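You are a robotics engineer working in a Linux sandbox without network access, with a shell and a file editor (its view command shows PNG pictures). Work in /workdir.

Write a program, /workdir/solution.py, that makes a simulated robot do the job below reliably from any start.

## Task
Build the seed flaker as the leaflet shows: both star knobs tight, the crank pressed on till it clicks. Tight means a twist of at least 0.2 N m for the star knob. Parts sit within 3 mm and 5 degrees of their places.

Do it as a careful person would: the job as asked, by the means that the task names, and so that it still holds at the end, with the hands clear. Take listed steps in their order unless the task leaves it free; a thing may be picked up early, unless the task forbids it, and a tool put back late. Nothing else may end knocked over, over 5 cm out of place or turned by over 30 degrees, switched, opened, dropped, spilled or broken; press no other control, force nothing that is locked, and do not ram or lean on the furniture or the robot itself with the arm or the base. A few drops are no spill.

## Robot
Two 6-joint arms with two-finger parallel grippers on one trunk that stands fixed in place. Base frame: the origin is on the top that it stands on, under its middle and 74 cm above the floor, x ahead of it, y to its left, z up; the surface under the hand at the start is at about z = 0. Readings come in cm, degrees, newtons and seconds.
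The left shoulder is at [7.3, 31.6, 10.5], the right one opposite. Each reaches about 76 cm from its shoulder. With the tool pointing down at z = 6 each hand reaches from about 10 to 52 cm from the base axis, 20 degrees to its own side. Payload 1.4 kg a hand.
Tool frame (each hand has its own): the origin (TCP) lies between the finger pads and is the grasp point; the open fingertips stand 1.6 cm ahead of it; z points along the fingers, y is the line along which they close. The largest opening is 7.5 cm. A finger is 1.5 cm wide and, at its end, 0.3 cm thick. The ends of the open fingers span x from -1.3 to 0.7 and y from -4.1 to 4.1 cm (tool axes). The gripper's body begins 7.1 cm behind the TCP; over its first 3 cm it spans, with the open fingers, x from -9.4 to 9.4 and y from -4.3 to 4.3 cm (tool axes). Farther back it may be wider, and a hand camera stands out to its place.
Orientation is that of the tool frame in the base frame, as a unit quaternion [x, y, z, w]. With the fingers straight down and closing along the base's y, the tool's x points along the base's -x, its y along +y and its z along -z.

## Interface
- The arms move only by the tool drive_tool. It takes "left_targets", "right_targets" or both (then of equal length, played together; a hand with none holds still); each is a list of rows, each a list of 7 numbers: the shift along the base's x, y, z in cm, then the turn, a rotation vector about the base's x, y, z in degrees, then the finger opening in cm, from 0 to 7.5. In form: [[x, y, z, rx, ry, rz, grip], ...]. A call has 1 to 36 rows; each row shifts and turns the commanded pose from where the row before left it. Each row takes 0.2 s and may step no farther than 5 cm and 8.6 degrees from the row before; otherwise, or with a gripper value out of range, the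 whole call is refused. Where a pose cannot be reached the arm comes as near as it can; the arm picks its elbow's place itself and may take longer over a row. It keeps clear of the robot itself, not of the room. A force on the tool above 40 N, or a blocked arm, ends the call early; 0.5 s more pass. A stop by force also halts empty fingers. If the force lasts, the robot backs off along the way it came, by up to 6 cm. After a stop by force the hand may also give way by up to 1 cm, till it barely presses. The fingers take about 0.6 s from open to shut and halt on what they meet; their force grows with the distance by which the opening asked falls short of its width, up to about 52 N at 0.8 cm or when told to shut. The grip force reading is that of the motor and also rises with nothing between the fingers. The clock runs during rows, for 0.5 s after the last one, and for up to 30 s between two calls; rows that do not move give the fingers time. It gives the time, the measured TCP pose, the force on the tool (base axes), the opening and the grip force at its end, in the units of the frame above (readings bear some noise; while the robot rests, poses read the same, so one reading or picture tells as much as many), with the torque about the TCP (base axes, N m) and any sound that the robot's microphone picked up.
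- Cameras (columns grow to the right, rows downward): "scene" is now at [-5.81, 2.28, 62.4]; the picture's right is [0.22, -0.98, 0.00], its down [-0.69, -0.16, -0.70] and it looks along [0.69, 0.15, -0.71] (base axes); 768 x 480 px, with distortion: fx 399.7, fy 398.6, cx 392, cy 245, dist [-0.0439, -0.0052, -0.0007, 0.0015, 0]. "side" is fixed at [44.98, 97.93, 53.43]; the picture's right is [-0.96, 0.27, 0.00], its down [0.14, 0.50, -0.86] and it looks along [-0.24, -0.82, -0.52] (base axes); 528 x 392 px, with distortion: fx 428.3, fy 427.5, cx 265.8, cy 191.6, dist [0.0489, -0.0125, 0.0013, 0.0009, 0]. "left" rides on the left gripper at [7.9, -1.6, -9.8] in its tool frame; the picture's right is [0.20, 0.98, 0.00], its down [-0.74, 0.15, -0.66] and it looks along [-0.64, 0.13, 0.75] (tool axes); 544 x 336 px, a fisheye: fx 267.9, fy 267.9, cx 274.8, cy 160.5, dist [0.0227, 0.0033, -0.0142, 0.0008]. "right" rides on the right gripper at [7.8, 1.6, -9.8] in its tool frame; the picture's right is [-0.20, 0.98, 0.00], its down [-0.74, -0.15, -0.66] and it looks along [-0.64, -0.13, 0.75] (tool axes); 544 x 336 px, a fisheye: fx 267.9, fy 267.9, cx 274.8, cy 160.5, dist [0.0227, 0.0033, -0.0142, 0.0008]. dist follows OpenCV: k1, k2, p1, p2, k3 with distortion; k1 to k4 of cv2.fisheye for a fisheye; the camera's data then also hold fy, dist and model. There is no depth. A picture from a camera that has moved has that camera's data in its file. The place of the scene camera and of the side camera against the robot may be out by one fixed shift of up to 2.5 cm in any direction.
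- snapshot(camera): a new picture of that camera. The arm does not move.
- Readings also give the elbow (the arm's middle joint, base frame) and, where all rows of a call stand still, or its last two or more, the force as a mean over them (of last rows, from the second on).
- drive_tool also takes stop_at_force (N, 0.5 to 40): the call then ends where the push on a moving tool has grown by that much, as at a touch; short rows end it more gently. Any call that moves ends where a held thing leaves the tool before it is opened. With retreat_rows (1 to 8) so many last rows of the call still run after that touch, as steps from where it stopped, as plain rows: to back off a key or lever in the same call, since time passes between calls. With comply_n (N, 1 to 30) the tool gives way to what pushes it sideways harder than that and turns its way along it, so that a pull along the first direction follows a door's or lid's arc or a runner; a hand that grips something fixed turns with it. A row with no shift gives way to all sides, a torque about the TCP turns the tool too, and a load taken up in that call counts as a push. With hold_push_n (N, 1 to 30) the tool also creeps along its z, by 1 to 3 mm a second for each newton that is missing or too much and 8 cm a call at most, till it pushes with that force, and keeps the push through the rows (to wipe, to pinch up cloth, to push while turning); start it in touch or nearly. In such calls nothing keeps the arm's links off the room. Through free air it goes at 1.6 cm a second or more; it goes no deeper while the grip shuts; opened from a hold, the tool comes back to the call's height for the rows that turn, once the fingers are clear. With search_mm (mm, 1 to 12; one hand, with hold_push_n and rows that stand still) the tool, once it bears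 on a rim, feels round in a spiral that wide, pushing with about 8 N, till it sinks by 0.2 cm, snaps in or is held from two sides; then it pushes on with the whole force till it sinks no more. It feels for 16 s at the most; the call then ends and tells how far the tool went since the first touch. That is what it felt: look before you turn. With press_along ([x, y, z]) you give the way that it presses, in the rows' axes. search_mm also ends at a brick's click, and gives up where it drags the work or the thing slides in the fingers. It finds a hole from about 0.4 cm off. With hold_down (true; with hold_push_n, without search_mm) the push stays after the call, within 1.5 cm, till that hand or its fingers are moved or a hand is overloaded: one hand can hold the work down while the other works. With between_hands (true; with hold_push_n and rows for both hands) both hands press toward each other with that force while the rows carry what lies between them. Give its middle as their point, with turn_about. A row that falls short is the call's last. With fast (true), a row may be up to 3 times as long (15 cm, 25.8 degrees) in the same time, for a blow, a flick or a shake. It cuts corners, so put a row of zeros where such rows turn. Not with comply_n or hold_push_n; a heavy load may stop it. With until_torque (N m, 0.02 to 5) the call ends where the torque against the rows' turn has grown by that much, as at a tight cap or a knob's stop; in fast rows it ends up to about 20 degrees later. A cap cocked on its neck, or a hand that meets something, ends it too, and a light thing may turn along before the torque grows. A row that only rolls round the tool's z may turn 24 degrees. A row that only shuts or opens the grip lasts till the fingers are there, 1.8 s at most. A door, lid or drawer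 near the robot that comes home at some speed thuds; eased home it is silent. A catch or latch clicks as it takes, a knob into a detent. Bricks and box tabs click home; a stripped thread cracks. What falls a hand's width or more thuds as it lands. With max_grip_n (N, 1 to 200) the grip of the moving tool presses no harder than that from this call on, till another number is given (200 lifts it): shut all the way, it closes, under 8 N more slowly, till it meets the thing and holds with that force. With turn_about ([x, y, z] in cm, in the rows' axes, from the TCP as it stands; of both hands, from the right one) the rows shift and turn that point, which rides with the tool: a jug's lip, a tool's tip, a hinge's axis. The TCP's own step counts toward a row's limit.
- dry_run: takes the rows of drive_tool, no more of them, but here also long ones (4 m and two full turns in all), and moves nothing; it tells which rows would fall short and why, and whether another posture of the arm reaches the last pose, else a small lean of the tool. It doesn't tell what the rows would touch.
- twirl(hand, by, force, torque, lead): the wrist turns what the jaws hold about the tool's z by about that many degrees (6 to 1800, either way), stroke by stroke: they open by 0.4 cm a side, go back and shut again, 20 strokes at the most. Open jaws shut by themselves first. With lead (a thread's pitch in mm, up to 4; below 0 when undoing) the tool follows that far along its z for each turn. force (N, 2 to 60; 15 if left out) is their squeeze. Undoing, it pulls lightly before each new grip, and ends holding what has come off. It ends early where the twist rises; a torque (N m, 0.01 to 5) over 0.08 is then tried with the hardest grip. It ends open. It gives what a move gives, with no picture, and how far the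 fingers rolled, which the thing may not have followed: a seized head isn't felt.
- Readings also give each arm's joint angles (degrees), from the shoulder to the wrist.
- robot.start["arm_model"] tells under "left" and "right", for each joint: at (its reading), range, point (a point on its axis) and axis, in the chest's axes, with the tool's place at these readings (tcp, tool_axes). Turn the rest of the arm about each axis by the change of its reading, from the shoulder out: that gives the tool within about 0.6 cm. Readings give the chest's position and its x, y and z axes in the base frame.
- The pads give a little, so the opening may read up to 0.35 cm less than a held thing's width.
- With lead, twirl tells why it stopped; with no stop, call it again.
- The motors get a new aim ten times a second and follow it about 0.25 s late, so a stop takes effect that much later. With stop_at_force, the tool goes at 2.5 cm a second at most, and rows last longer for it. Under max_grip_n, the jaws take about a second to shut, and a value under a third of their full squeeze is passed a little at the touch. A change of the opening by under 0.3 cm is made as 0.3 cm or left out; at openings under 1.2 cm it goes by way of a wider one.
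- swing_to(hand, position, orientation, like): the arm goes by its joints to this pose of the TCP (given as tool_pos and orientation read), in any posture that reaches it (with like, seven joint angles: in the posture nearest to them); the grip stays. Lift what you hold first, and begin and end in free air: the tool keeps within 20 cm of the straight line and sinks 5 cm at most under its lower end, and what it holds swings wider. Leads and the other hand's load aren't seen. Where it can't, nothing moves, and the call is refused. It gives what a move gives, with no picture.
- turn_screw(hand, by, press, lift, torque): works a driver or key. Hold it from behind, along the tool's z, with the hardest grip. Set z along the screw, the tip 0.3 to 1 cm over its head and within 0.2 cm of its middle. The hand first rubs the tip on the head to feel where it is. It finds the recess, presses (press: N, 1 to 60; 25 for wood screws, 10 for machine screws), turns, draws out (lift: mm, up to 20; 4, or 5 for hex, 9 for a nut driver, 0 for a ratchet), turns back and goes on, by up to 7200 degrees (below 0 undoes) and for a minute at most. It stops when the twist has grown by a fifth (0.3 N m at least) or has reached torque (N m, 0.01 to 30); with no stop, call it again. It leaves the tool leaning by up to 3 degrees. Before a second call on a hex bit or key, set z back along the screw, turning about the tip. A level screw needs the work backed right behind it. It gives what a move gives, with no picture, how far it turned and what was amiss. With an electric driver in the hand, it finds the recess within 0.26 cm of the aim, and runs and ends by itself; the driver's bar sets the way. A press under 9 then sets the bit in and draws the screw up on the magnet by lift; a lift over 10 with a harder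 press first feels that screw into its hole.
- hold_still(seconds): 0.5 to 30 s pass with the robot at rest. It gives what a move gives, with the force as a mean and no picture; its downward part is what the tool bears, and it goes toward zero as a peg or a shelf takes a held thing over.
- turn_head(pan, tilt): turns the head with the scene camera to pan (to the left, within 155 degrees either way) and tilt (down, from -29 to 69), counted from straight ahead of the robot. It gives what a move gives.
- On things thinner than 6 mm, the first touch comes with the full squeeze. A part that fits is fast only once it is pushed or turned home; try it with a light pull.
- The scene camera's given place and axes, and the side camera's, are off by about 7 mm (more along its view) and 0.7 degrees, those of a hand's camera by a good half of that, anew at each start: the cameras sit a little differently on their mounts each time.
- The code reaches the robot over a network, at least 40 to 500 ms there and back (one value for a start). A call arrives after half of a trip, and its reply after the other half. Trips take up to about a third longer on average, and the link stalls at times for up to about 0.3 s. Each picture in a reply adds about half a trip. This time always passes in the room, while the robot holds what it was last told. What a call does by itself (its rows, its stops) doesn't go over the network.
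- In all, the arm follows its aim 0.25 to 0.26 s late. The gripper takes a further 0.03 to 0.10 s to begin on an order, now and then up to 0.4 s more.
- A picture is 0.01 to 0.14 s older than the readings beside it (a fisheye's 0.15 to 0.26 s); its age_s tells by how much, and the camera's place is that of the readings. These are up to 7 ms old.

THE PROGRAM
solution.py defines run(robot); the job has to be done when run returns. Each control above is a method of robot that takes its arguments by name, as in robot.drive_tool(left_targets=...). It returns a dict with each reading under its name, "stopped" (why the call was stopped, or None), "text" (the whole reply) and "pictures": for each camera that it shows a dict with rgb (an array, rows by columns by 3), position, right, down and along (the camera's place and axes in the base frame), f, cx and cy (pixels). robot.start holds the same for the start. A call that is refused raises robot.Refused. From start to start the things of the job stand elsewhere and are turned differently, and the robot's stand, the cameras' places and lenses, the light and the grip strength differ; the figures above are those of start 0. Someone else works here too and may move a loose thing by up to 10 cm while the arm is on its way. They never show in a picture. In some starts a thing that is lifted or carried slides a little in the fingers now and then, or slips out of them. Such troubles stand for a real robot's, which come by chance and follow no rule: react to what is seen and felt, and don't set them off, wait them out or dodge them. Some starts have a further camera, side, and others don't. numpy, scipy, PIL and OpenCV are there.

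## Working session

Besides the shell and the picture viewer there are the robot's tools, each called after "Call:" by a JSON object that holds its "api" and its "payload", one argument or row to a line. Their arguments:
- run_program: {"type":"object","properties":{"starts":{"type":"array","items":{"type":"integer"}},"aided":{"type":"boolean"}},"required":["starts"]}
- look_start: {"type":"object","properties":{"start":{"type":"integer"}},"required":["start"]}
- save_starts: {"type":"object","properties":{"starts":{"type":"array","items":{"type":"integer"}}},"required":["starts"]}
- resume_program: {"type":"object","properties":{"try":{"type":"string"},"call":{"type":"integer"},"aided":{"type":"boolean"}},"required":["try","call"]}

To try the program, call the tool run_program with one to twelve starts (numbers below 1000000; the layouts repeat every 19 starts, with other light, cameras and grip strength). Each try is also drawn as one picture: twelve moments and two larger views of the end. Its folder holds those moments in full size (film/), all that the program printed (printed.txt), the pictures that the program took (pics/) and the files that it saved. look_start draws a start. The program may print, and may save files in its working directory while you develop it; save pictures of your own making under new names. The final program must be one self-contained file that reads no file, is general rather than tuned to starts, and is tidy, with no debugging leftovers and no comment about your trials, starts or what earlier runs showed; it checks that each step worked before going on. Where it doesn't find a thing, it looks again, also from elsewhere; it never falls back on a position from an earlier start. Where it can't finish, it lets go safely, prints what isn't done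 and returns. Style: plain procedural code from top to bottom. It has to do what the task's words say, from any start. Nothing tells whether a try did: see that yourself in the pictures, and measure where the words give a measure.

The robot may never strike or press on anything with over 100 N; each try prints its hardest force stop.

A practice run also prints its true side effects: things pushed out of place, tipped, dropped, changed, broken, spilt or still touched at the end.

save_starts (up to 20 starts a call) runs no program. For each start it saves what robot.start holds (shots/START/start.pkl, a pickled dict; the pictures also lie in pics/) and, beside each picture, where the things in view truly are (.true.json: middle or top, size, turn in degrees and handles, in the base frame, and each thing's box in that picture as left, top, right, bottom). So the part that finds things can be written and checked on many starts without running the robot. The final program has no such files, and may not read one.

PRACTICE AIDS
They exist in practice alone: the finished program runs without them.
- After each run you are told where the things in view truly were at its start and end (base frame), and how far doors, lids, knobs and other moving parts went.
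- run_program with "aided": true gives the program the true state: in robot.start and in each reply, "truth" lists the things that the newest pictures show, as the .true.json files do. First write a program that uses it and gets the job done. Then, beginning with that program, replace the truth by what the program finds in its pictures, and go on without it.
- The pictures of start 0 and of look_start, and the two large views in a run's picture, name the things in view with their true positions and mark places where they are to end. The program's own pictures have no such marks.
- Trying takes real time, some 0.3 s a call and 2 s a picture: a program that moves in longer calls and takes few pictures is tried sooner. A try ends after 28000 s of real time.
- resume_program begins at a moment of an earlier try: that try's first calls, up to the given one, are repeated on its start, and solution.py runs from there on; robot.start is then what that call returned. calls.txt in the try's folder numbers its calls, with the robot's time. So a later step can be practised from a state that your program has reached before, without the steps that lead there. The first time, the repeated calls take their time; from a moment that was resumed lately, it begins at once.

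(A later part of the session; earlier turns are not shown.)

```bash
cd /workdir && cat src/10*.py src/20*.py src/30*.py
```

```text
"""Build the seed flaker as its leaflet shows.

The parts are found by their colours and edges. One Kalman filter holds the poses of all parts
together with the errors of the arms and cameras, and every picture refines it. Each part is picked,
measured in the hand, lined up over its place under both hand cameras, put in and checked.
Lengths are in cm and angles in degrees; poses are 4 x 4 matrices.
"""
from itertools import product
from types import SimpleNamespace

import cv2
import numpy as np
from numpy.linalg import inv, norm
from scipy.sparse.csgraph import dijkstra
from scipy.spatial import ConvexHull

HANDS = ("left", "right")
RAD = np.pi / 180
UP = np.array([0.0, 0.0, 1.0])
WORLD = SimpleNamespace()


def log(*words):
    pass


class Trouble(Exception):
    """A step did not work."""


# ---------------------------------------------------------------------------------------- geometry

def frame(shift=(0, 0, 0), turn=(0, 0, 0)):
    """The pose with that shift and that rotation vector or matrix."""
    T = np.eye(4)
    T[:3, 3] = shift
    T[:3, :3] = turn if np.ndim(turn) == 2 else cv2.Rodrigues(np.asarray(turn, float) * RAD)[0]
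    return T


def at(x=0, y=0, z=0, yaw=0):
    return frame((x, y, z), (0, 0, yaw))


def turned(x=0, y=0, z=0):
    return frame(turn=(x, y, z))


def turn_of(T):
    R = T[:3, :3]
    half = np.array([R[2, 1] - R[1, 2], R[0, 2] - R[2, 0], R[1, 0] - R[0, 1]]) / 2
    if np.trace(R) > 2.9:
        return half * (1 + half @ half / 6) / RAD
    return cv2.Rodrigues(R)[0].ravel() / RAD


def twist(six):
    return frame(six[:3], six[3:])


def twist_of(T):
    return np.concatenate([T[:3, 3], turn_of(T)])


def yaw_of(T):
    return np.arctan2(T[1, 0], T[0, 0]) / RAD


def wrapped(angle, period=360):
    return (angle + period / 2) % period - period / 2


def heading(angle):
    return np.array([np.cos(angle * RAD), np.sin(angle * RAD), 0])


def bearing(vector):
    return np.arctan2(vector[1], vector[0]) / RAD


def apply(T, points):
    return np.asarray(points) @ T[:3, :3].T + T[:3, 3]


def adjoint(T):
    """Carries a small twist in the frame T over to the frame that T is given in."""
    x, y, z = T[:3, 3] * RAD
    A = np.zeros((6, 6))
    A[:3, :3] = A[3:, 3:] = T[:3, :3]
    A[:3, 3:] = np.array([[0, -z, y], [z, 0, -x], [-y, x, 0]]) @ T[:3, :3]
    return A


def between(A, B, share):
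    R = frame(turn=turn_of(B @ inv(A)) * share)[:3, :3] @ A[:3, :3]
    return frame(A[:3, 3] + (B[:3, 3] - A[:3, 3]) * share, R)


def tool_at(point, azimuth=0, tilt=0, lean=0):
    """A tool pose that points down, tilted forward about its closing line and leant sideways."""
    return at(*point, azimuth) @ turned(x=lean) @ turned(y=180 - tilt)
# ------------------------------------------------------------------------------------------ shapes
# A shape has sharp edges (rows of point, direction and share of the edge), cones whose outline
# depends on the view, and convex solids with a colour each.

ALONG_X, ALONG_Y = turned(y=90), turned(x=-90)
FOOT_TOP, SLOT_FLOOR, SIDE_TOP, AXLE_HEIGHT, PLATE_TOP, STUD_TIP = 2.6, 1.0, 12.5, 9.05, 13.5, 14.2
SIDE_X, NOTCH_Y, GROOVE_Y = 4.0, 1.65, 3.92


def new_shape():
    return {"edges": [np.zeros((0, 7))], "cones": [], "solids": [], "colours": []}


def line(a, b, step=0.4):
    a, b = np.array(a, float), np.array(b, float)
    n = max(1, int(norm(b - a) / step))
    rows = np.empty((n, 7))
    rows[:, :3] = a + (b - a) * (np.arange(n)[:, None] + 0.5) / n
    rows[:, 3:6], rows[:, 6] = (b - a) / norm(b - a), 1 / n
    return rows


def ring(T, radius, first=0, span=360):
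    n = int(max(span / 30, radius * span * RAD / 0.4))
    a = (first + span * (np.arange(n) + 0.5) / n) * RAD
    c, s = np.cos(a), np.sin(a)
    return np.c_[apply(T, np.c_[radius * c, radius * s, 0 * a]), np.c_[-s, c, 0 * a] @ T[:3, :3].T,
                 np.full(n, span / 90 / n)]


def corners(xs, ys, zs):
    return np.array(list(product(xs, ys, zs)), float)


def add_solid(shape, points, colour):
    shape["solids"].append(np.array(points, float))
    shape["colours"].append(colour)


def add_path(shape, points, closed=True, step=0.4):
    ends = list(points[1:]) + list(points[:1] if closed else [])
    shape["edges"] += [line(a, b, step) for a, b in zip(points, ends)]


def add_rectangle(shape, xs, ys, z, step=0.4):
    add_path(shape, corners(xs, ys, [z])[[0, 1, 3, 2]], step=step)


def add_box(shape, xs, ys, zs, colour, step=0.4):
    for z in zs:
        add_rectangle(shape, xs, ys, z, step)
    shape["edges"] += [line((x, y, zs[0]), (x, y, zs[1]), step) for x in xs for y in ys]
    add_solid(shape, corners(xs, ys, zs), colour)


def add_lathe(shape, T, profile, rims, colour):
    """A turned body about the z of T; profile is (z, radius) pairs, rims picks the sharp ones."""
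    circle = np.array([heading(a) for a in range(0, 360, 24)])
    shape["edges"] += [ring(T @ at(z=profile[i][0]), profile[i][1]) for i in rims]
    for (z0, r0), (z1, r1) in zip(profile, profile[1:]):
        shape["cones"].append((T, z0, r0, z1, r1))
        add_solid(shape, apply(T, np.vstack([circle * r0 + z0 * UP, circle * r1 + z1 * UP])), colour)


def add_rounded_rims(shape, a, b, radius, heights):
    for z, s in product(heights, (-1, 1)):
        shape["edges"] += [line((radius - a, s * b, z), (a - radius, s * b, z), 0.55),
                           line((s * a, radius - b, z), (s * a, b - radius, z), 0.55),
                           ring(at(s * (a - radius), s * (b - radius), z), radius, 90 - 90 * s, 90),
                           ring(at(-s * (a - radius), s * (b - radius), z), radius, 180 - 90 * s, 90)]


def distinct(rows, grain=0.001):
    return rows[np.unique((rows / grain).round() + 0.0, axis=0, return_index=True)[1]]


def finished(shape, rests=(), period=360):
    """Adds what the searches and the clearance checks need; period is the symmetry about z."""
    faces, points, spots, tints = [], [], [], []
    for solid, colour in zip(shape["solids"], shape["colours"]):
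        planes = distinct(ConvexHull(solid).equations)
        faces.append(distinct(np.vstack([planes, np.c_[np.eye(3), -solid.max(0)], np.c_[-np.eye(3), solid.min(0)]])))
        touching = (np.abs(solid @ planes[:, :3].T + planes[:, 3]) < 0.01).astype(int)
        for i, j in zip(*np.nonzero(np.triu(touching @ touching.T >= 2, 1))):
            if norm(solid[i] - solid[j]) > 1.2:
                points.append(line(solid[i], solid[j], 0.7)[:, :3])
        points.append(solid)
        inner = (solid + (solid.mean(0) - solid) * 0.4)[::max(1, len(solid) // 7)]
        spots += list(inner)
        tints += [colour] * len(inner)
    points = distinct(np.vstack(points), 0.25)
    middle = (points.min(0) + points.max(0)) / 2
    keep = [i for i, tint in enumerate(tints) if tint]
    keep = keep[::1 + len(keep) // 32]
    shape.update(edges=np.vstack(shape["edges"]), planes=np.vstack(faces), points=points,
                 starts=np.cumsum([0] + [len(f) for f in faces[:-1]]), middle=middle,
                 radius=norm(points - middle, axis=1).max(), spots=np.array(spots)[keep],
                 tints=[tints[i] for i in keep], rests=list(rests) or [np.eye(4)], period=period)
    return shape


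def foot_shape():
    """Its label is on the face towards -y."""
    shape = new_shape()
    add_rounded_rims(shape, 7.48, 6.48, 0.8, (0, FOOT_TOP))
    for s in (-1, 1):
        for z in (SLOT_FLOOR, FOOT_TOP):
            add_rectangle(shape, (s * SIDE_X - 0.76, s * SIDE_X + 0.76), (-4.86, 4.86), z, 0.5)
        add_solid(shape, np.vstack([corners((-7.45, 7.45), (s * 4.86, s * 5.9), (0, FOOT_TOP)),
                                    corners((-6.9, 6.9), [s * 6.45], (0, FOOT_TOP))]), "green")
        add_solid(shape, corners((s * 4.76, s * 7.45), (-5.5, 5.5), (0, FOOT_TOP)), "green")
    add_solid(shape, corners((-3.24, 3.24), (-5.5, 5.5), (0, FOOT_TOP)), "green")
    add_solid(shape, corners((-7, 7), (-6, 6), (0, SLOT_FLOOR)), None)
    return finished(shape, period=180)


def side_shape():
    """Its grooves are in the face towards +x."""
    shape = new_shape()
    t, w, h, notch, floor, deep = 0.7, 4.79, 11.5, 7.55, 5.5, 0.25
    n0, n1, g0, g1 = NOTCH_Y - 0.55, NOTCH_Y + 0.55, GROOVE_Y - 0.26, GROOVE_Y + 0.26
    add_rectangle(shape, (-t, t), (-n0, n0), h, 0.45)
    for s in (-1, 1):
        add_path(shape, [(-t, s * 2.4, 0), (-t, s * w, 0), (t, s * w, 0), (t, s * 2.4, 0)], False, 0.35)
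        add_path(shape, [(x, s * y, h) for x, y in ((-t, n1), (t, n1), (t, g0), (deep, g0), (deep, g1),
                                                    (t, g1), (t, w), (-t, w))])
        add_rectangle(shape, (-t, t), (s * n0, s * n1), notch, 0.5)
        add_path(shape, [(t, s * y, z) for y, z in ((g0, h), (g0, floor), (g1, floor), (g1, h))], False, 0.6)
        for x, (y, z) in product((-t, t), ((w, 0), (n0, notch), (n1, notch))):
            shape["edges"].append(line((x, s * y, z), (x, s * y, h), 0.55))
        for x, ys in ((t, (n1, g0)), (deep, (n1, w)), (t, (g1, w))):
            add_solid(shape, corners((-t, x), s * np.array(ys), (floor - 1, h)), "wood" if x == deep else None)
    for y, zs in ((w, (0, floor)), (g0, (floor - 1, notch)), (n0, (notch - 1, h))):
        add_solid(shape, corners((-t, t), (-y, y), zs), "wood")
    add_lathe(shape, at(), [(h, 0.26), (13.15, 0.26)], [], None)
    return finished(shape)


def roller_shape(end):
    """Its axis is x, and its shaft ends at -5.2 and at end."""
    shape = new_shape()
    add_lathe(shape, ALONG_X, [(-3.14, 1.59), (3.14, 1.59)], [0, 1], "steel")
    add_lathe(shape, ALONG_X, [(-5.2, 0.47), (-3.14, 0.47)], [0], "steel")
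    add_lathe(shape, ALONG_X, [(3.14, 0.47), (end, 0.47)], [1], "steel")
    return finished(shape, [at(z=1.6)], 360 if end > 5.2 else 180)


def block_shape():
    shape = new_shape()
    add_box(shape, (-0.69, 0.69), (-0.49, 0.49), (0, 3), "brass", 0.25)
    for s in (-1, 1):
        add_box(shape, (s * 0.79, s * 1.03), (-0.785, 0.785), (1.48, 3), "brass", 0.25)
    return finished(shape, period=180)


def panel_shape():
    shape = new_shape()
    add_box(shape, (-3.7, 3.7), (-0.2, 0.2), (0, 6), "cream", 0.35)
    shape["edges"] = [rows[(rows[:, 2] > 0) | (np.abs(rows[:, 0]) > 2.4)] for rows in shape["edges"]]
    return finished(shape, period=180)


def top_shape():
    shape = new_shape()
    add_rounded_rims(shape, 5.2, 4.8, 0.45, (0, 1))
    shape["edges"] += [ring(at(z=1), 1.65), ring(at(-SIDE_X, 0, 1), 0.355), ring(at(SIDE_X, 0, 1), 0.355)]
    for s in (-1, 1):
        add_solid(shape, corners((s * 1.65, s * 5.15), (-4.65, 4.65), (0, 1)), "wood")
        add_solid(shape, corners((-5.05, 5.05), (s * 1.65, s * 4.75), (0, 1)), "wood")
    return finished(shape, [at(z=1), at()], 180)


def knob_shape():
    shape = new_shape()
    add_lathe(shape, at(), [(0, 1.24), (1.6, 1.32)], [0, 1], "red")
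    shape["edges"].append(ring(at(z=1.6), 0.28))
    return finished(shape, period=0)


def crank_shape():
    """The origin is the mouth of its bore, x runs into the bore and y along the arm."""
    shape = new_shape()
    add_lathe(shape, ALONG_X, [(0, 1.09), (1.55, 1.09)], [0, 1], "steel")
    shape["edges"].append(ring(ALONG_X, 0.56))
    shape["edges"] += [line((x, -0.4, z), (x, 5.8, z)) for x in (1.55, 2.04) for z in (-0.9, 0.9)]
    add_solid(shape, corners((1.55, 2.04), (-0.9, 6.3), (-0.9, 0.9)), None)
    add_lathe(shape, at(y=5.47) @ ALONG_X, [(2.2, 0.8), (3.0, 1.03), (4.75, 1.03), (5.55, 0.74)], [3], "wood")
    return finished(shape, [at(z=1.08)])


def drawer_shape():
    """The origin is at the bottom of the front plate's back, and y runs to the rear."""
    shape = new_shape()
    a, length, h, wall = 3.2, 9.58, 3.37, 0.34
    add_box(shape, (-4, 4), (-0.6, 0), (0, 3.6), "wood")
    for x, front, rear, z in ((a, 0, length, 0), (a, 0, length, h), (a - wall, 0.4, length - wall, h)):
        add_path(shape, [(-x, front, z), (-x, rear, z), (x, rear, z), (x, front, z)], False, 0.5)
    for s in (-1, 1):
        shape["edges"].append(line((s * a, length, 0), (s * a, length, h)))
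        add_solid(shape, corners((s * (a - wall), s * a), (0, length), (0, h)), "wood")
    for ys in ((0, 0.4), (length - wall, length)):
        add_solid(shape, corners((-a, a), ys, (0, h)), "wood")
    add_solid(shape, corners((-a, a), (0, length), (0, wall)), "wood")
    add_lathe(shape, at(z=2.02) @ ALONG_Y, [(-2.2, 0.6), (-0.6, 0.66)], [0], None)
    return finished(shape)


def hopper_shape():
    shape = new_shape()
    add_lathe(shape, at(), [(0, 1.43), (0.8, 1.52)], [0], "copper")
    add_lathe(shape, at(), [(0.8, 2.01), (2.88, 2.04), (5.16, 3.56), (7, 3.55)], [0, 3], "copper")
    return finished(shape, period=0)


def lid_shape():
    shape = new_shape()
    add_lathe(shape, at(), [(0, 2.98), (0.69, 3.1)], [0], None)
    add_lathe(shape, at(), [(0.69, 3.7), (1.2, 3.7)], [0, 1], "wood")
    add_lathe(shape, at(), [(1.2, 0.92), (3.42, 1.03)], [1], "wood")
    return finished(shape, period=0)


def finger_shape(s):
    """One finger of a shut gripper in the tool's frame; s tells on which side of y it is."""
    shape = new_shape()
    tip, far_tip, far_root, root, nail, knee, shoulder = np.array([
        (0.56, -0.03, 1.55), (-0.64, -0.04, 1.33), (-4.87, 0.21, -3.32), (0.66, 0.33, -5.22),
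        (0.63, 0.28, 1.57), (0.63, 0.76, -1.12), (0.66, 2.03, -4.22)]) * (1, s, 1)
    add_path(shape, [root, tip, far_tip, far_root], False, 0.25)
    add_path(shape, [nail, knee, shoulder], False, 0.2)
    add_solid(shape, [tip, far_tip, far_root, root, nail, knee], None)
    add_solid(shape, [knee, shoulder, far_root, root], None)
    add_solid(shape, np.vstack([corners((-6.6, 1.1), (s * 0.2, s * 2.9), (-7.1, -6.0)),
                                [shoulder, far_root]]), None)
    return finished(shape)


def palm_shape():
    shape = new_shape()
    add_solid(shape, corners((-9.4, 2.0), (-4.5, 4.5), (-13.5, -7.1)), None)
    add_solid(shape, corners((1.0, 10.0), (-4.0, 4.0), (-13.5, -7.1)), None)
    return finished(shape)


SHAPES = {"foot": foot_shape(), "side": side_shape(), "long": roller_shape(8.0), "short": roller_shape(5.2),
          "block": block_shape(), "panel": panel_shape(), "top": top_shape(), "knob": knob_shape(),
          "crank": crank_shape(), "drawer": drawer_shape(), "hopper": hopper_shape(), "lid": lid_shape()}
FINGERS, PALM = {s: finger_shape(s) for s in (-1, 1)}, palm_shape()
PARTS = ("foot", "knob 1", "knob 2", "hopper", "side 1", "side 2", "top", "drawer", "lid", "block 1", "block 2",
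         "block 3", "block 4", "long roller", "short roller", "crank", "panel 1", "panel 2")


def kind_of(name):
    return name.split()[0]


def shape_of(name):
    return SHAPES[kind_of(name)]


def outline(shape, eye):
    """The sharp edges and the outlines of the round faces, as seen from eye."""
    rows = [shape["edges"]]
    for T, z0, r0, z1, r1 in shape["cones"]:
        x, y, z = (eye - T[:3, 3]) @ T[:3, :3]
        cosine = (r0 + (z - z0) * (r1 - r0) / (z1 - z0)) / (np.hypot(x, y) + 1e-9)
        for s in (-1, 1) if abs(cosine) < 1 else ():
            out = heading(bearing((x, y)) + s * np.arccos(cosine) / RAD)
            rows.append(line(*apply(T, [out * r0 + z0 * UP, out * r1 + z1 * UP]), 0.35))
    return np.vstack(rows)


def distance_to(shape, points):
    """How far the points lie outside the shape at least; below zero inside it."""
    heights = shape["planes"][:, :3] @ points.T + shape["planes"][:, 3:]
    return np.maximum.reduceat(heights, shape["starts"]).min(0)


def gap(a, Ta, b, Tb):
    """About how far two shapes are apart."""
    apart = norm(apply(Ta, a["middle"]) - apply(Tb, b["middle"])) - a["radius"] - b["radius"]
    if apart > 2:
        return apart
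    T = inv(Ta) @ Tb
    return min(distance_to(a, apply(T, b["points"])).min(), distance_to(b, apply(inv(T), a["points"])).min())


def behind(shape, points, eye, grow):
    """Which points the shape, grown by so much, hides from eye."""
    planes, starts = shape["planes"], shape["starts"]
    here = planes[:, :3] @ points.T + (planes[:, 3:] - grow)
    there = (planes[:, :3] @ eye + planes[:, 3] - grow)[:, None]
    cross = here / np.where(np.abs(here - there) < 1e-9, 1e-9, here - there)
    enter = np.maximum.reduceat(np.where(here > 0, np.where(there > 0, 2, cross), 0), starts)
    leave = np.minimum.reduceat(np.where((here <= 0) & (there > 0), cross, 1), starts)
    return (enter < leave).any(0)
# -------------------------------------------------------------------------------- what is believed
# Poses form a tree of nodes. WORLD.cover is the covariance of the small twists by which all nodes
# may be off, and of each arm's joint offsets and sag.

JOINTS = [0, 1, 3, 4, 5, 6]
PLAY = np.array([0.06, 0.06, 0.06, 0.15, 0.15, 0.15])
RESTING = np.array([0, 0, 0.03, 0.25, 0.25, 0])
SLIDING = np.array([1, 1, 0, 0, 0, 8.0])


def add_unknowns(sigma):
    n = len(WORLD.cover)
    WORLD.cover = np.pad(WORLD.cover, (0, len(sigma)))
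    WORLD.cover[n:, n:] = np.diag(np.square(sigma))
    return slice(n, n + len(sigma))


def set_node(name, parent, local, sigma=(0,) * 6, axes=None):
    """Starts a node afresh at a pose in its parent."""
    rows = WORLD.nodes[name].rows if name in WORLD.nodes else add_unknowns(np.zeros(6))
    WORLD.nodes[name] = SimpleNamespace(parent=parent, local=local, rows=rows)
    WORLD.cover[rows] = WORLD.cover[:, rows] = 0
    loosen(name, sigma, axes)


def spread_of(name, sigma, axes=None):
    """The covariance of a move of the node by about sigma, in its own frame or in the frame axes."""
    mix = np.eye(6) if axes is None else adjoint(inv(pose(name)) @ axes)
    return mix @ np.diag(np.square(sigma)) @ mix.T


def loosen(name, sigma, axes=None):
    rows = WORLD.nodes[name].rows
    WORLD.cover[rows, rows] += spread_of(name, sigma, axes)


def level(T):
    return frame(T[:3, 3])


def pose(name):
    if name is None:
        return np.eye(4)
    node = WORLD.nodes[name]
    if name in HANDS:
        return true_tool(name, WORLD.arms[name].q)
    return pose(node.parent) @ node.local


def relative(name, other):
    return inv(pose(other)) @ pose(name)


def sensitivity(name):
    """The twist of the node in the base frame for each of the unknowns."""
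    if name is None:
        return np.zeros((6, len(WORLD.cover)))
    node = WORLD.nodes[name]
    J = sensitivity(node.parent)
    J[:, node.rows] += adjoint(pose(name))
    if name in HANDS:
        arm = WORLD.arms[name]
        _, points, axes = chain(arm, arm.q + bend(arm, arm.q))
        joints = np.vstack([np.cross(points, axes).T * RAD, axes.T])
        J[:, arm.rows] += np.hstack([joints, joints[:, 1:4] * weight_on_joints(arm, arm.q)])
    return J


def relative_sensitivity(name, other):
    return adjoint(inv(pose(name))) @ (sensitivity(name) - sensitivity(other))


def doubt(name, other):
    """The covariance of the node's pose against the other node, along its own axes."""
    A = relative_sensitivity(name, other)
    return A @ WORLD.cover @ A.T


def hand_over(name, parent):
    """Lets the node ride on another parent from now on."""
    node, step = WORLD.nodes[name], np.eye(len(WORLD.cover))
    step[node.rows] = relative_sensitivity(name, parent)
    node.local, node.parent = relative(name, parent), parent
    WORLD.cover = step @ WORLD.cover @ step.T


def learn(name, other, measured, information, pull=np.zeros(6)):
    """Takes in a measured pose of a node against another; pull is what the data still ask for there."""
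    done = np.zeros(len(WORLD.cover))
    for _ in range(3):
        A = relative_sensitivity(name, other)
        spread = WORLD.cover @ A.T
        gain = spread @ inv(np.eye(6) + information @ A @ spread)
        step = gain @ (pull + information @ (twist_of(inv(relative(name, other)) @ measured) + A @ done)) - done
        done += step
        for node in WORLD.nodes.values():
            node.local = node.local @ twist(step[node.rows])
        for arm in WORLD.arms.values():
            arm.errors = arm.errors + step[arm.rows]
        if np.abs(step).max() < 0.2:
            break
    cover = WORLD.cover - gain @ information @ spread.T
    WORLD.cover = (cover + cover.T) / 2


def chain(arm, q):
    """The tool's pose, and the points and axes of the joints, for these joint angles."""
    R, shift, points, axes = np.eye(3), np.zeros(3), np.empty((6, 3)), np.empty((6, 3))
    for i, turn in enumerate(arm.axes * (q * RAD)[:, None]):
        points[i], axes[i] = R @ arm.points[i] + shift, R @ arm.axes[i]
        R = R @ cv2.Rodrigues(turn)[0]
        shift = points[i] - R @ arm.points[i]
    return frame(shift, R) @ arm.tool, points, axes


def joints_for(arm, T):
    """The joint angles that bring the arm's model to T, or None. Links are complex: height + i reach."""
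    move, side = T @ inv(arm.tool), arm.axes[4, 0]
    wrist = apply(move, arm.points[4]) - arm.points[0]
    R = at(yaw=-bearing(wrist))[:3, :3] @ move[:3, :3]
    pitch = np.arctan2(side * R[0, 1], side * R[2, 1])
    stand, upper, fore, last, _ = np.diff(arm.points, axis=0) @ (1j, 0, 1)
    span = wrist[2] + 1j * norm(wrist[:2]) - stand - last * np.exp(1j * pitch)
    cosine = (abs(span) ** 2 - abs(upper) ** 2 - abs(fore) ** 2) / (2 * abs(upper * fore))
    if abs(cosine) > 1:
        return None
    elbow = np.arccos(cosine) - np.angle(fore / upper)
    shoulder = np.angle(span / (upper + fore * np.exp(1j * elbow)))
    return wrapped(np.array([bearing(wrist) * RAD * arm.axes[0, 2], shoulder, elbow, pitch - shoulder - elbow,
                             np.arccos(np.clip(R[1, 1], -1, 1)), np.arctan2(side * R[1, 0], -side * R[1, 2])]) / RAD)


def upright_arm(model, chest):
    """The arm's model with all joints at zero, where its axes lie along those of the base."""
    u, _, v = np.linalg.svd(np.array(model["tool_axes"], float).T)
    axes = np.array(model["axis"], float)[JOINTS] @ chest[:3, :3].T
    read = SimpleNamespace(points=apply(chest, model["point"])[JOINTS], axes=axes / norm(axes, axis=1, keepdims=True),
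                           tool=chest @ frame(model["tcp"], u @ v))
    tool, points, axes = chain(read, -np.array(model["at"], float)[JOINTS])
    points[4] = points[5, 0], points[0, 1], tool[2, 3]
    points[5, 2], points[:4, 1] = tool[2, 3], points[0, 1]
    return SimpleNamespace(points=points, axes=axes.round(), tool=frame(tool[:3, 3], tool[:3, :3].round()),
                           limits=np.array(model["range"], float)[JOINTS])


def weight_on_joints(arm, q):
    """Roughly the torque of the arm's weight (N m) about the three pitching joints."""
    T, points, axes = chain(arm, q)
    middles = np.array([(points[1] + points[2]) / 2, (points[2] + points[3]) / 2, (points[4] + T[:3, 3]) / 2])
    masses, out = np.array([1.4, 1.0, 1.6]), np.array([axes[1, 1], -axes[1, 0], 0])
    return np.array([0.098 * masses[i:] @ (middles[i:] - points[i + 1]) @ out for i in range(3)])


def bend(arm, q):
    """By how much the true joint angles differ from those that the motors read."""
    offsets = arm.errors[:6].copy()
    offsets[1:4] += arm.errors[6:] * weight_on_joints(arm, q)
    return offsets


def true_tool(hand, q):
    arm = WORLD.arms[hand]
    stand = pose(hand + " stand") @ arm.unstand
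    return stand @ chain(arm, q + bend(arm, q))[0] @ WORLD.nodes[hand].local


def motors_for(hand, T):
    """The motor angles that truly bring the tool to T, or None."""
    arm = WORLD.arms[hand]
    q = joints_for(arm, inv(pose(hand + " stand") @ arm.unstand) @ T @ inv(WORLD.nodes[hand].local))
    return None if q is None else q - bend(arm, q - arm.errors[:6])


def joint_margin(hand, q):
    limits = WORLD.arms[hand].limits
    return -99 if q is None else min((q - limits[:, 0]).min(), (limits[:, 1] - q).min())


def read_tool(reply, hand):
    x, y, z, w = np.array(reply[hand + "_orientation"], float)
    axis = np.array([x, y, z])
    return frame(reply[hand + "_tool_pos"], axis / (norm(axis) + 1e-12) * 2 * np.arctan2(norm(axis), w) / RAD)


def read_camera(picture):
    u, _, v = np.linalg.svd(np.array([picture["right"], picture["down"], picture["along"]], float).T)
    return frame(picture["position"], u @ v)


def note_tool(hand, T):
    """Takes in a new reading of the tool's pose: the farther it went, the more of its play is new."""
    arm, node = WORLD.arms[hand], WORLD.nodes[hand]
    q = joints_for(arm, T)
    kept = np.exp(-norm(q - arm.q) / 50)
    arm.q, node.local = q, twist(twist_of(node.local) * kept)
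    WORLD.cover[node.rows] *= kept
    WORLD.cover[:, node.rows] *= kept
    loosen(hand, PLAY * np.sqrt(1.005 - kept ** 2))


def note(reply):
    for hand in HANDS:
        note_tool(hand, read_tool(reply, hand))
        WORLD.arms[hand].width = reply[hand + "_grip_width"]
    WORLD.reply = reply
    return reply


def begin(robot):
    start = robot.start
    vars(WORLD).update(robot=robot, cover=np.zeros((0, 0)), nodes={}, arms={}, found=set(), seats={}, threaded={},
                       trays=[], racks=[], unknown=[], dice=np.random.default_rng(1))
    chest = frame(start["chest position"], np.array(start["chest axes"], float).T)
    for hand in HANDS:
        arm = WORLD.arms[hand] = upright_arm(start["arm_model"][hand], chest)
        read = read_tool(start, hand)
        vars(arm).update(q=joints_for(arm, read), aim=read, lag=np.zeros(6), planned=joints_for(arm, read),
                         course=np.zeros(6), grip=7.5, holds=None, seat=at(), lens=start["pictures"][hand],
                         mount=inv(read) @ read_camera(start["pictures"][hand]),
                         errors=np.array([0, 0, 0, 0, 0, 0, 0.1, 0.2, 0.1]),
                         rows=add_unknowns([2.5] * 6 + [0.15, 0.25, 0.3]))
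        arm.unstand = at(*-arm.points[0, :2])
        set_node(hand + " stand", None, inv(arm.unstand), [0.7, 0.7, 0.7, 0.5, 0.5, 0.1])
        set_node(hand, hand + " stand", at(), PLAY)
        set_node(hand + " eye", hand, arm.mount, [0.25, 0.25, 0.6, 0.3, 0.3, 0.3])
    note(start)
```

```bash
cd /workdir && cat src/40*.py
```

```text
# ------------------------------------------------------------------------------------------ seeing
# A colour is a range of log(red / green), of log(green / blue) and of brightness.

COLOURS = {"green": ((-0.9, -0.15), (0.1, 0.7), (0.08, 1)), "red": ((0.65, 3), (-0.3, 0.45), (0.12, 1)),
           "copper": ((0.5, 1.7), (0.4, 2), (0.06, 0.85)), "wood": ((0.17, 0.65), (0.22, 1.0), (0.14, 1.1)),
           "brass": ((0.08, 0.55), (0.65, 3), (0.05, 1.1)), "steel": ((-0.13, 0.13), (-0.16, 0.16), (0.1, 1.1)),
           "cream": ((-0.08, 0.14), (-0.05, 0.3), (0.36, 1.1))}
DIRECTIONS = 8
SOFT_EDGES = {"long": 0.1, "short": 0.1, "crank": 0.08}
NOTHING = [], np.zeros((0, 4))


def to_pixels(lens, q):
    x, y, z, k = q[..., 0], q[..., 1], q[..., 2], lens["dist"]
    if lens["model"] == "fisheye":
        r = np.hypot(x, y) + 1e-9
        t = np.arctan2(r, z)
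        s = t * t
        s = np.where(t < 1.3, t * (1 + s * (k[0] + s * (k[1] + s * (k[2] + s * k[3])))), 9) / r
        u, v = x * s, y * s
    else:
        a, b = np.clip(x / np.maximum(z, 0.01), -1.6, 1.6), np.clip(y / np.maximum(z, 0.01), -1.6, 1.6)
        s = a * a + b * b
        gain = 1 + s * (k[0] + s * (k[1] + s * k[4]))
        u = a * gain + 2 * k[2] * a * b + k[3] * (s + 2 * a * a)
        v = b * gain + k[2] * (s + 2 * b * b) + 2 * k[3] * a * b
    return np.stack([lens["f"] * u + lens["cx"], lens["fy"] * v + lens["cy"]], -1)


def in_view(lens, uv):
    """Which pixels show the room, not the lens's rim or the gripper's own body."""
    rows, columns = lens["rgb"].shape[:2]
    u, v = uv[..., 0], uv[..., 1]
    inside = (u > 4) & (u < columns - 5) & (v > 4) & (v < rows - 5)
    if lens["model"] == "fisheye":
        inside &= (np.hypot(u - lens["cx"], v - lens["cy"]) < 275) & (v < 250)
    return inside


def sample(image, uv):
    grid = uv.reshape(len(uv), -1, 2).astype(np.float32)
    values = cv2.remap(image, grid, None, cv2.INTER_LINEAR, borderMode=cv2.BORDER_REPLICATE)
    return values.reshape(uv.shape[:-1] + image.shape[2:])


def look_up(maps, uv, layer):
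    _, rows, columns = maps.shape
    u = np.clip(uv[..., 0] + 0.5, 0, columns - 1).astype(np.int32)
    v = np.clip(uv[..., 1] + 0.5, 0, rows - 1).astype(np.int32)
    return maps.ravel()[(layer * rows + v) * columns + u]


def take(camera):
    raw = WORLD.robot.snapshot(camera=camera)["pictures"][camera]
    if camera in HANDS:
        note_tool(camera, read_camera(raw) @ inv(WORLD.arms[camera].mount))
    return developed(camera, raw)


def developed(camera, raw):
    eye = camera + " eye"
    if camera not in HANDS and (eye not in WORLD.nodes or norm(twist_of(inv(WORLD.head) @ read_camera(raw))) > 0.1):
        WORLD.head = read_camera(raw)
        set_node(eye, None, WORLD.head, [1.3, 1.3, 1.5, 0.7, 0.7, 0.7])
    image = cv2.GaussianBlur(raw["rgb"].astype(np.float32) / 255, (0, 0), 0.7)
    return SimpleNamespace(camera=camera, eye=eye, lens=raw, image=image, maps={}, robot=robot_screens(camera),
                           taken_from=pose(eye))


def keep(picture, slot):
    """Gives the picture a node of its own, so that it can still be used when the camera has moved on."""
    set_node(f"picture {slot}", picture.eye, at())
    picture.eye = f"picture {slot}"
    hand_over(picture.eye, None)
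    return picture


def colour_map(picture, colour):
    """How well each pixel has that colour, once the cast of the light is taken out."""
    if "hues" not in picture.maps:
        logs = np.log(picture.image + 0.02)
        hues = logs[..., :2] - logs[..., 1:]
        grey = (np.abs(hues) < 0.25).all(2) & (picture.image.max(2) < 0.97) & (picture.image[..., 1] > 0.15)
        cast = np.median(hues[grey], axis=0) if grey.any() else 0
        picture.maps["hues"] = np.dstack([hues - cast, picture.image.max(2)])
    if colour not in picture.maps:
        low, high = np.array(COLOURS[colour], np.float32).T
        inside = np.minimum(picture.maps["hues"] - low, high - picture.maps["hues"]).min(2)
        picture.maps[colour] = np.clip(inside / 0.08 + 0.6, 0, 1)
        if colour == "cream":
            picture.maps[colour] *= 0.4 + 0.6 * tray_map(picture)
        if colour == "steel":
            root = np.sqrt(picture.image[..., 1])
            grain = cv2.blur(np.abs(root - cv2.GaussianBlur(root, (0, 0), 2)), (7, 7))
            picture.maps[colour] *= np.clip(grain / 0.008 - 0.5, 0, 1)
    return picture.maps[colour]


def tray_map(picture):
    """Where the trays are in the picture: only against them does a pale colour tell much."""
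    mask = np.zeros(picture.image.shape[:2], np.float32)
    for tray in WORLD.trays:
        xs, ys = (np.linspace(0.8 - h, h - 0.8, 9) for h in tray.half)
        uv = to_pixels(picture.lens, apply(inv(pose(picture.eye)) @ tray.T, corners(xs, ys, [0.7]))).reshape(9, 9, 2)
        for i, j in product(range(8), repeat=2):
            cell = uv[i:i + 2, j:j + 2].reshape(4, 2)[[0, 1, 3, 2]]
            if np.abs(cell).max() < 1000:
                cv2.fillConvexPoly(mask, cell.astype(np.int32), 1)
    return mask


def edge_maps(picture, reach):
    """For each direction of the normal, how clear an edge runs within about reach pixels."""
    if "edges" not in picture.maps:
        root = np.sqrt(picture.image + 0.01)
        gx, gy = cv2.Sobel(root, -1, 1, 0, scale=0.25), cv2.Sobel(root, -1, 0, 1, scale=0.25)
        xx, xy, yy = (cv2.transform(a * b, np.ones((1, 3))) for a, b in ((gx, gx), (gx, gy), (gy, gy)))
        layers = []
        for k in range(DIRECTIONS):
            c, s = (float(x) for x in heading(180 * k / DIRECTIONS)[:2])
            across = xx * c * c + 2 * xy * c * s + yy * s * s
            strength = np.sqrt(np.abs(across))
            clear = np.maximum(strength - 1.5 * np.sqrt(np.abs(xx + yy - across)) - 0.012, 0)
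            step = (round(s * 1.3), round(c * 1.3))
            crest = (strength >= np.roll(strength, step, (0, 1))) & (strength >= np.roll(strength, np.negative(step), (0, 1)))
            layers.append(crest * clear / (clear + 0.03))
        picture.maps["edges"] = layers
    reach = min((1, 2, 4, 8), key=lambda r: abs(np.log(r / reach)))
    if reach not in picture.maps:
        disc = cv2.getStructuringElement(cv2.MORPH_ELLIPSE, (2 * int(reach * 0.8 + 0.5) + 1,) * 2)
        maps = np.array([cv2.GaussianBlur(cv2.dilate(m, disc), (0, 0), reach * 0.6) for m in picture.maps["edges"]])
        maps[:, [0, -1]] = maps[:, :, [0, -1]] = 0.2
        picture.maps[reach] = maps
    return picture.maps[reach]


def layer_of(normals):
    return np.round(np.arctan2(normals[..., 1], normals[..., 0]) / np.pi * DIRECTIONS).astype(int) % DIRECTIONS


def gripper_bodies(T, width):
    return [(FINGERS[s], T @ at(y=s * width / 2)) for s in (-1, 1)] + [(PALM, T)]


def link_balls(hand, q):
    """Balls that cover the arm up to the gripper: rows of middle and radius."""
    arm = WORLD.arms[hand]
    _, points, axes = chain(arm, q + arm.errors[:6])
    path = [points[0] - 2 * UP] + [points[1] + (points[2] - points[1]) * s for s in (0, 0.25, 0.5, 0.75, 1)]
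    path += [points[2] + (points[3] - points[2]) * s for s in (0.25, 0.5, 0.75, 1)]
    path += [points[4] - 6 * axes[4] * arm.axes[4, 0], points[4], points[5]]
    return np.c_[np.array(path), [6, 6, 5, 4.5, 5, 6, 6.5, 5.5, 5, 5, 5, 4.5, 4.5]]


def robot_screens(camera, angles=None):
    """What of the robot may hide things from that camera: bodies with how much to grow them, and balls."""
    own, bodies, balls = [], [], [np.zeros((0, 4))]
    for hand in HANDS:
        q = (angles or {}).get(hand, WORLD.arms[hand].q)
        gripper = gripper_bodies(true_tool(hand, q), WORLD.arms[hand].width)
        if hand == camera:
            own = [(shape, T, 0.07) for shape, T in gripper[:2]]
        else:
            bodies += [(shape, T, 0.15) for shape, T in gripper]
            balls.append(link_balls(hand, q))
    return own, bodies, np.vstack(balls)


def part_screens(skip=()):
    return [(shape_of(name), pose(name), -0.03) for name in sorted(WORLD.found) if name not in skip]


def screens(picture, name=None):
    """All that may hide that part in the picture."""
    own, bodies, balls = picture.robot
    change = pose(picture.eye) @ inv(picture.taken_from)
    return [(shape, change @ T, grow) for shape, T, grow in own] + bodies + part_screens([name]), balls


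def unhidden(points, eye, covers):
    """Which of the points, in the base frame, can be seen from eye."""
    bodies, balls = covers
    rays = points - eye
    lengths = norm(rays, axis=1)
    rays = rays / lengths[:, None]
    middles = np.vstack([balls[:, :3]] + [apply(T, shape["middle"]) for shape, T, _ in bodies]) - eye
    radii = np.r_[balls[:, 3], [shape["radius"] + 0.2 for shape, _, _ in bodies]][:, None]
    along = np.clip(middles @ rays.T, 0, lengths)
    crossed = (middles ** 2).sum(1)[:, None] - 2 * along * (middles @ rays.T) + along ** 2 < radii ** 2
    free = ~crossed[:len(balls)].any(0)
    for near, (shape, T, grow) in zip(crossed[len(balls):], bodies):
        near = near & free
        if near.any():
            back = inv(T)
            free[near] = ~behind(shape, apply(back, points[near]), apply(back, eye), grow)
    return free


def edges_in_sight(lens, camera_pose, shape, T, covers):
    eye = apply(inv(T), camera_pose[:3, 3])
    edges = outline(shape, eye)
    edges = edges[in_view(lens, to_pixels(lens, apply(inv(camera_pose) @ T, edges[:, :3])))]
    edges = edges[~behind(shape, edges[:, :3], eye, -0.03)]
    return edges[unhidden(apply(T, edges[:, :3]), camera_pose[:3, 3], covers)]


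def projected(lens, T, edges):
    """Pixels, normals and weights of edge points, and how the pixels move with a twist of the shape."""
    R, points = T[:3, :3], edges[:, :3]
    q = apply(T, points)
    uvs = to_pixels(lens, q + np.vstack([np.zeros(3), R.T * 0.01])[:, None])
    shift = (uvs[1:] - uvs[0]).transpose(1, 2, 0) / 0.01
    moves = np.concatenate([shift, np.cross(points[:, None], shift) * RAD], 2)
    along = np.einsum("nij,nj->ni", shift, edges[:, 3:6])
    scale = norm(along, axis=1) + 1e-9
    normals = along[:, ::-1] * (-1, 1) / scale[:, None]
    return uvs[0], normals, np.minimum(scale * 0.05, 3 * edges[:, 6]), moves


def edge_offsets(picture, uv, normals, slack):
    """How far along each normal the nearest clear edge lies, and how clear it is."""
    reach = max(2.5, round(2.5 * slack)) + 1
    steps = np.arange(-reach, reach + 0.1, 0.5)
    line_points = uv[:, None] + normals[:, None] * steps[:, None]
    aside = (normals[:, ::-1] * (-1.3, 1.3))[:, None]
    profile = sum(sample(picture.image, line_points + k * aside) for k in (-1, 0, 1)) / 3
    slope = norm(profile[:, 4:] - profile[:, :-4], axis=2) / (2 * np.sqrt(profile.mean((1, 2)) + 0.01))[:, None]
    left, mid, right, steps = slope[:, :-2], slope[:, 1:-1], slope[:, 2:], steps[3:-3]
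    merit = (mid >= left) * (mid > right) * (mid > 0.015) * mid / (mid + 0.06) * np.exp(-0.5 * (steps / slack) ** 2)
    best = np.arange(len(uv)), merit.argmax(1)
    a, b, c = left[best], mid[best], right[best]
    offsets = steps[best[1]] + 0.5 * np.clip(0.5 * (a - c) / np.minimum(a - 2 * b + c, -1e-6), -0.5, 0.5)
    return offsets, (merit[best] > 0) * b * b / (b * b + 0.04 ** 2)


def rough_twists(picture, T, edges, cover):
    """The few twists, as likely as cover allows, that lay the edges best on those of the picture."""
    uv, normals, weights, moves = projected(picture.lens, T, edges[::1 + len(edges) // 140])
    across = np.einsum("ni,nij->nj", normals, moves)
    weights, layers, sure = weights / weights.sum(), layer_of(normals), inv(cover)
    metric = across.T @ (across * weights[:, None])
    size = np.sqrt(np.trace(metric @ cover))
    best, count = np.zeros((1, 6)), 1200 if size > 4 else 300
    while size > 0.6:
        spread = np.linalg.cholesky(inv(sure + metric * 2 / size ** 2) if len(best) > 1 else cover * 1.5)
        tries = np.vstack([best, best[WORLD.dice.integers(len(best), size=count)]
                           + WORLD.dice.normal(size=(count, 6)) @ spread.T])
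        places = uv + (tries @ moves.reshape(-1, 6).T).reshape(len(tries), -1, 2)
        merit = look_up(edge_maps(picture, size * 0.55), places, layers) @ weights
        merit -= 0.004 * np.einsum("ni,ni->n", tries @ sure, tries)
        best, size = [], size * 0.65
        for _ in range(10):
            best.append(tries[merit.argmax()])
            apart = tries - best[-1]
            merit[np.einsum("ni,ni->n", apart @ metric, apart) < max(size * 0.6, 0.8) ** 2] -= 9
        best = np.array(best)
    return best[:3]


def snapped(picture, T, edges, cover, start, slacks):
    """Draws the edges onto those of the picture, beginning at the pose start."""
    sure, now = inv(cover), start
    uv, normals = projected(picture.lens, now, edges)[:2]
    across = np.abs(normals @ uv.T - (normals * uv).sum(1)[:, None])
    gaps = (uv ** 2).sum(1) - 2 * uv @ uv.T + (uv ** 2).sum(1)[:, None]
    crowded = ((across > 0.7) & (across < 2.8) & (gaps < 30) & (np.abs(normals @ normals.T) > 0.97)).any(1)
    for slack in slacks:
        uv, normals, weights, moves = projected(picture.lens, now, edges)
        weights = weights * np.where(crowded, 0.3, 1)
        offsets, clear = edge_offsets(picture, uv, normals, slack)
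        across = np.einsum("ni,nij->nj", normals, moves)
        trust = weights * clear / (1 + (offsets / (0.7 * slack)) ** 2) / (0.5 * slack) ** 2
        information, pull = across.T @ (across * trust[:, None]), across.T @ (trust * offsets)
        step = np.linalg.solve(information + sure, pull - sure @ twist_of(inv(T) @ now))
        now = now @ twist(step)
    hits = weights * np.minimum(clear * 2, 1) * np.exp(-0.5 * ((offsets - across @ step) / 0.8) ** 2)
    moved = twist_of(inv(T) @ now)
    return SimpleNamespace(T=now, information=information, pull=pull - information @ step, amount=weights.sum(),
                           quality=hits.sum() / weights.sum(), surprise=moved @ sure @ moved,
                           edges=edges, hits=hits / weights)


def fitted(picture, shape, T, cover, covers):
    """The best fit of a shape that is believed at T in the base frame, or None if too little of it shows."""
    camera, cover = pose(picture.eye), cover + np.eye(6) * 1e-5
    seen = inv(camera) @ T
    edges = edges_in_sight(picture.lens, camera, shape, T, covers)
    if len(edges) < 12:
        return None
    fits = [snapped(picture, seen, edges, cover, seen @ twist(x), (1.3, 1.1, 0.9))
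            for x in rough_twists(picture, seen, edges, cover)]
    best = max(fits, key=lambda fit: fit.quality - 0.004 * fit.surprise)
    edges = edges_in_sight(picture.lens, camera, shape, camera @ best.T, covers)
    return snapped(picture, seen, edges, cover, best.T, (1.0, 0.9, 0.9)) if len(edges) >= 12 else None


def colour_share(picture, shape, T, covers):
    """How much of what shows of the shape has its colour."""
    points = apply(T, shape["spots"])
    uv = to_pixels(picture.lens, apply(inv(pose(picture.eye)), points))
    shown = in_view(picture.lens, uv) & unhidden(points, pose(picture.eye)[:3, 3], covers)
    values = [look_up(colour_map(picture, tint)[None], place, 0)
              for tint, place, ok in zip(shape["tints"], uv, shown) if ok]
    return (sum(values) + 0.6) / (len(values) + 1)


def measure(picture, name, slip=0):
    """Fits a part in the picture, or gives None if too little of it shows; slip is a further covariance."""
    shape, covers = shape_of(name), screens(picture, name)
    fit = fitted(picture, shape, pose(name), doubt(name, picture.eye) + slip, covers)
    if fit is None or fit.amount < 3:
        return None
    fit.colour = colour_share(picture, shape, pose(picture.eye) @ fit.T, covers)
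    fit.quality += SOFT_EDGES.get(kind_of(name), 0)
    fit.good = fit.quality > (0.55 if fit.colour > 0.3 else 0.66) and fit.surprise < 50
    return fit


def slip_of(name):
    """How a part may have shifted unseen: in the fingers, in its seat or on the top."""
    parent = WORLD.nodes[name].parent
    if parent in HANDS:
        return (0.5, 0.1, 0.5, 2, 7, 2), pose(parent) @ at(z=1)
    return ((0.15, 0.15, 0.3, 2, 2, 2) if parent else SLIDING * 0.7), level(pose(name))


def track(picture, name):
    """Refines a part's pose: True if it was seen, False if it isn't where believed, None if out of sight."""
    fit = measure(picture, name)
    if fit is not None and fit.amount > 6 and (fit.quality < 0.72 or not fit.good):
        wide = measure(picture, name, spread_of(name, *slip_of(name)))
        if wide is not None and wide.good and wide.quality > fit.quality + 0.12 and wide.amount > 0.7 * fit.amount:
            loosen(name, *slip_of(name))
            fit = wide
    if fit is not None and fit.good:
        learn(name, picture.eye, fit.T, fit.information, fit.pull)
    return fit and fit.good


def track_all(picture, names):
    """Tracks the parts, the large ones first, as they steady the camera's pose for the small ones."""
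    eye = pose(picture.eye)[:3, 3]
    order = sorted(names, key=lambda name: (norm(pose(name)[:3, 3] - eye) / shape_of(name)["radius"], name))
    return {name: track(picture, name) for name in order}


def track_fingers(picture):
    """Refines the place of a hand's camera from the edges of its fingers."""
    hand, both = picture.camera, new_shape()
    for shape, T in gripper_bodies(at(), WORLD.arms[hand].width)[:2]:
        both["edges"].append(np.c_[apply(T, shape["edges"][:, :3]), shape["edges"][:, 3:]])
        for solid in shape["solids"][:2]:
            add_solid(both, apply(T, solid), None)
    fit = fitted(picture, finished(both), pose(hand), doubt(hand, picture.eye), NOTHING)
    if fit is not None and fit.quality > 0.4:
        learn(hand, picture.eye, fit.T, fit.information * 0.5, fit.pull * 0.5)
    return fit


def floor_under(points):
    """The height of the tray or the top under these points."""
    heights = np.zeros(np.shape(points)[:-1])
    for tray in WORLD.trays:
        heights[(np.abs(apply(inv(tray.T), points)[..., :2]) < tray.half).all(-1)] = 0.4
    return heights


def placings(picture, name, places, covers):
    """The most promising resting poses of a part over these places, by its colours and edges."""
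    shape, camera, lens = shape_of(name), pose(picture.eye), picture.lens
    back, tints = inv(camera), sorted(set(shape["tints"]))
    colours, layers = np.array([colour_map(picture, t) for t in tints]), np.searchsorted(tints, shape["tints"])
    places = places + floor_under(places)[:, None] * UP
    found = []
    for rest in shape["rests"]:
        middles = places + apply(rest, shape["middle"])[2] * UP
        uv = to_pixels(lens, apply(back, middles))
        halo = int(shape["radius"] * 0.3 * lens["f"] / np.median(norm(middles - camera[:3, 3], axis=1))) * 2 + 3
        near = in_view(lens, uv) & (look_up(cv2.blur(colours.max(0), (halo, halo))[None], uv, 0) > 0.15)
        near[near] = unhidden(middles[near], camera[:3, 3], covers)
        period = shape["period"] if rest[2, 2] > 0.9 or shape["period"] == 360 else 360
        yaws = np.linspace(0, period, int(period * RAD * shape["radius"] / 1.0) + 1, endpoint=False)
        cells = np.floor(places[near, :2] / 12) @ (1, 100)
        for cell, yaw in product(np.unique(cells), yaws):
            group = places[near][cells == cell]
            T = at(yaw=yaw) @ rest
            T[:2, 3] -= apply(T, shape["middle"])[:2]
            shifts = (group @ back[:3, :3].T)[:, None].astype(np.float32)
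            uv = to_pixels(lens, apply(back @ T, shape["spots"]).astype(np.float32) + shifts)
            tinted = look_up(colours, uv, layers).mean(1)
            keep = tinted > max(0.3, 0.6 * tinted.max())
            if not keep.any():
                continue
            group, shifts, tinted, middle = group[keep], shifts[keep], tinted[keep], frame(group[keep].mean(0)) @ T
            eye = apply(inv(middle), camera[:3, 3])
            edges = outline(shape, eye)
            edges = edges[::1 + len(edges) // 160]
            edges = edges[~behind(shape, edges[:, :3], eye, -0.03)]
            _, normals, weights, _ = projected(lens, back @ middle, edges)
            uv = to_pixels(lens, apply(back @ T, edges[:, :3]).astype(np.float32) + shifts)
            maps = edge_maps(picture, 0.3 * lens["f"] / norm(eye))
            merit = look_up(maps, uv, layer_of(normals)) @ weights / weights.sum() + 0.4 * tinted
            for _ in range(2):
                i = merit.argmax()
                found.append((merit[i], frame(group[i]) @ T))
                merit[norm(group - group[i], axis=1) < 1.5] = 0
    best = []
    for _, T in sorted(found, key=lambda pair: -pair[0]):
        if len(best) < 8 and all(norm(twist_of(inv(T) @ other) / (1, 1, 0.5, 25, 25, 25)) > 1 for other in best):
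            best.append(T)
    return best


def evidence(picture, name):
    """How much the picture speaks for the part being where it is believed, or against it."""
    fit = measure(picture, name)
    if fit is None:
        return 0, None
    return (fit.quality + 0.5 * min(fit.colour, 0.8) - 0.004 * fit.surprise - 0.92) * np.sqrt(fit.amount), fit


def middle_of(name):
    return apply(pose(name), shape_of(name)["middle"])


def search(pictures, name, middle, half):
    """Looks for a part that rests in the rectangle about middle, and starts it afresh if it is there."""
    WORLD.found.discard(name)
    grid = [np.arange(-h, h, 0.5) + m for m, h in zip(middle, half)]
    places = np.stack(np.meshgrid(*grid, 0), -1).reshape(-1, 3)
    for part in WORLD.found:
        shape = shape_of(part)
        local = apply(inv(pose(part)), places + middle_of(part)[2] * UP) - shape["middle"]
        places = places[(np.abs(local) > np.ptp(shape["points"], axis=0) / 2 + 0.7).any(1)]
    hopes = []
    for picture in pictures:
        for T in placings(picture, name, places, screens(picture)):
            set_node(name, None, T, RESTING + SLIDING * 0.5, level(T))
            merit, fit = evidence(picture, name)
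            if merit > 0:
                seen = pose(picture.eye) @ fit.T
                hopes.append((merit, at(*seen[:2, 3], T[2, 3], yaw_of(seen @ inv(T))) @ frame(turn=T[:3, :3]), picture))
    best, best_merit, tried = None, 0.5, []
    for merit, T, source in sorted(hopes, key=lambda hope: -hope[0]):
        if (len(tried) > 5 or any(norm(twist_of(inv(T) @ before) / (1, 1, 1, 15, 15, 15)) < 0.4 for before in tried)
                or any(gap(shape_of(name), T, shape_of(part), pose(part)) < 0 or
                       norm(apply(T, shape_of(name)["middle"]) - middle_of(part)) < 2.2 for part in WORLD.found)):
            continue
        tried.append(T)
        set_node(name, None, T, RESTING + SLIDING * 0.3, level(T))
        merit += sum(evidence(picture, name)[0] for picture in pictures if picture is not source)
        if merit > best_merit:
            best, best_merit = (T, source), merit
    if best is None:
        return False
    set_node(name, None, best[0], RESTING + SLIDING * 0.4, level(best[0]))
    WORLD.found.add(name)
    for picture in sorted(pictures, key=lambda picture: picture is not best[1]):
        track(picture, name)
    return best_merit


def label_side(picture):
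    """Above zero if the picture shows the foot's label at its front or none at its back, else below."""
    T, eye, vote = pose("foot"), pose(picture.eye), 0
    for s in (-1, 1):
        points = apply(T, corners(np.linspace(-2.4, 2.4, 9), [s * 6.55], (0.95, 1.3, 1.65)))
        uv = to_pixels(picture.lens, apply(inv(eye), points))
        shown = in_view(picture.lens, uv) & unhidden(points, eye[:3, 3], screens(picture))
        if shown.any():
            area = cv2.contourArea(cv2.convexHull(uv[shown].astype(np.float32)))
            green = look_up(colour_map(picture, "green")[None], uv[shown], 0).mean()
            vote += s * (green - 0.5) * np.sqrt(area)
    return vote


def find_trays(picture):
    """The two dark trays on the bright top, as rectangles; the left one comes first."""
    xs, ys, eye = np.arange(8, 66, 0.25), np.arange(-45, 85, 0.25), pose(picture.eye)
    points = np.stack(np.meshgrid(xs, ys, 0.7), -1)[:, :, 0]
    uv = to_pixels(picture.lens, apply(inv(eye), points))
    shown = in_view(picture.lens, uv)
    shown[shown] = unhidden(points[shown], eye[:3, 3], screens(picture))
    colours = sample(picture.image, uv)
    white = np.percentile(colours[shown], 80, axis=0)
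    dark = ((colours < 0.45 * white).all(2) & (np.ptp(np.log(colours / white + 0.02), axis=2) < 0.3) & shown)
    dark = cv2.morphologyEx(dark.astype(np.uint8), cv2.MORPH_OPEN, np.ones((5, 5)))
    count, labels, stats, _ = cv2.connectedComponentsWithStats(dark)
    trays = []
    for i in sorted(range(1, count), key=lambda i: -stats[i, cv2.CC_STAT_AREA]):
        counts = (labels == i).sum(0), (labels == i).sum(1)
        ends = np.array([ticks[n > 0.4 * n.max()][[0, -1]] for ticks, n in zip((xs, ys), counts)])
        size = ends[:, 1] - ends[:, 0]
        if len(trays) < 2 and 18 < size.min() and size.max() < 45:
            trays.append(SimpleNamespace(T=at(*ends.mean(1)), half=size / 2 + 0.2))
    return sorted(trays, key=lambda tray: -tray.T[1, 3])
```

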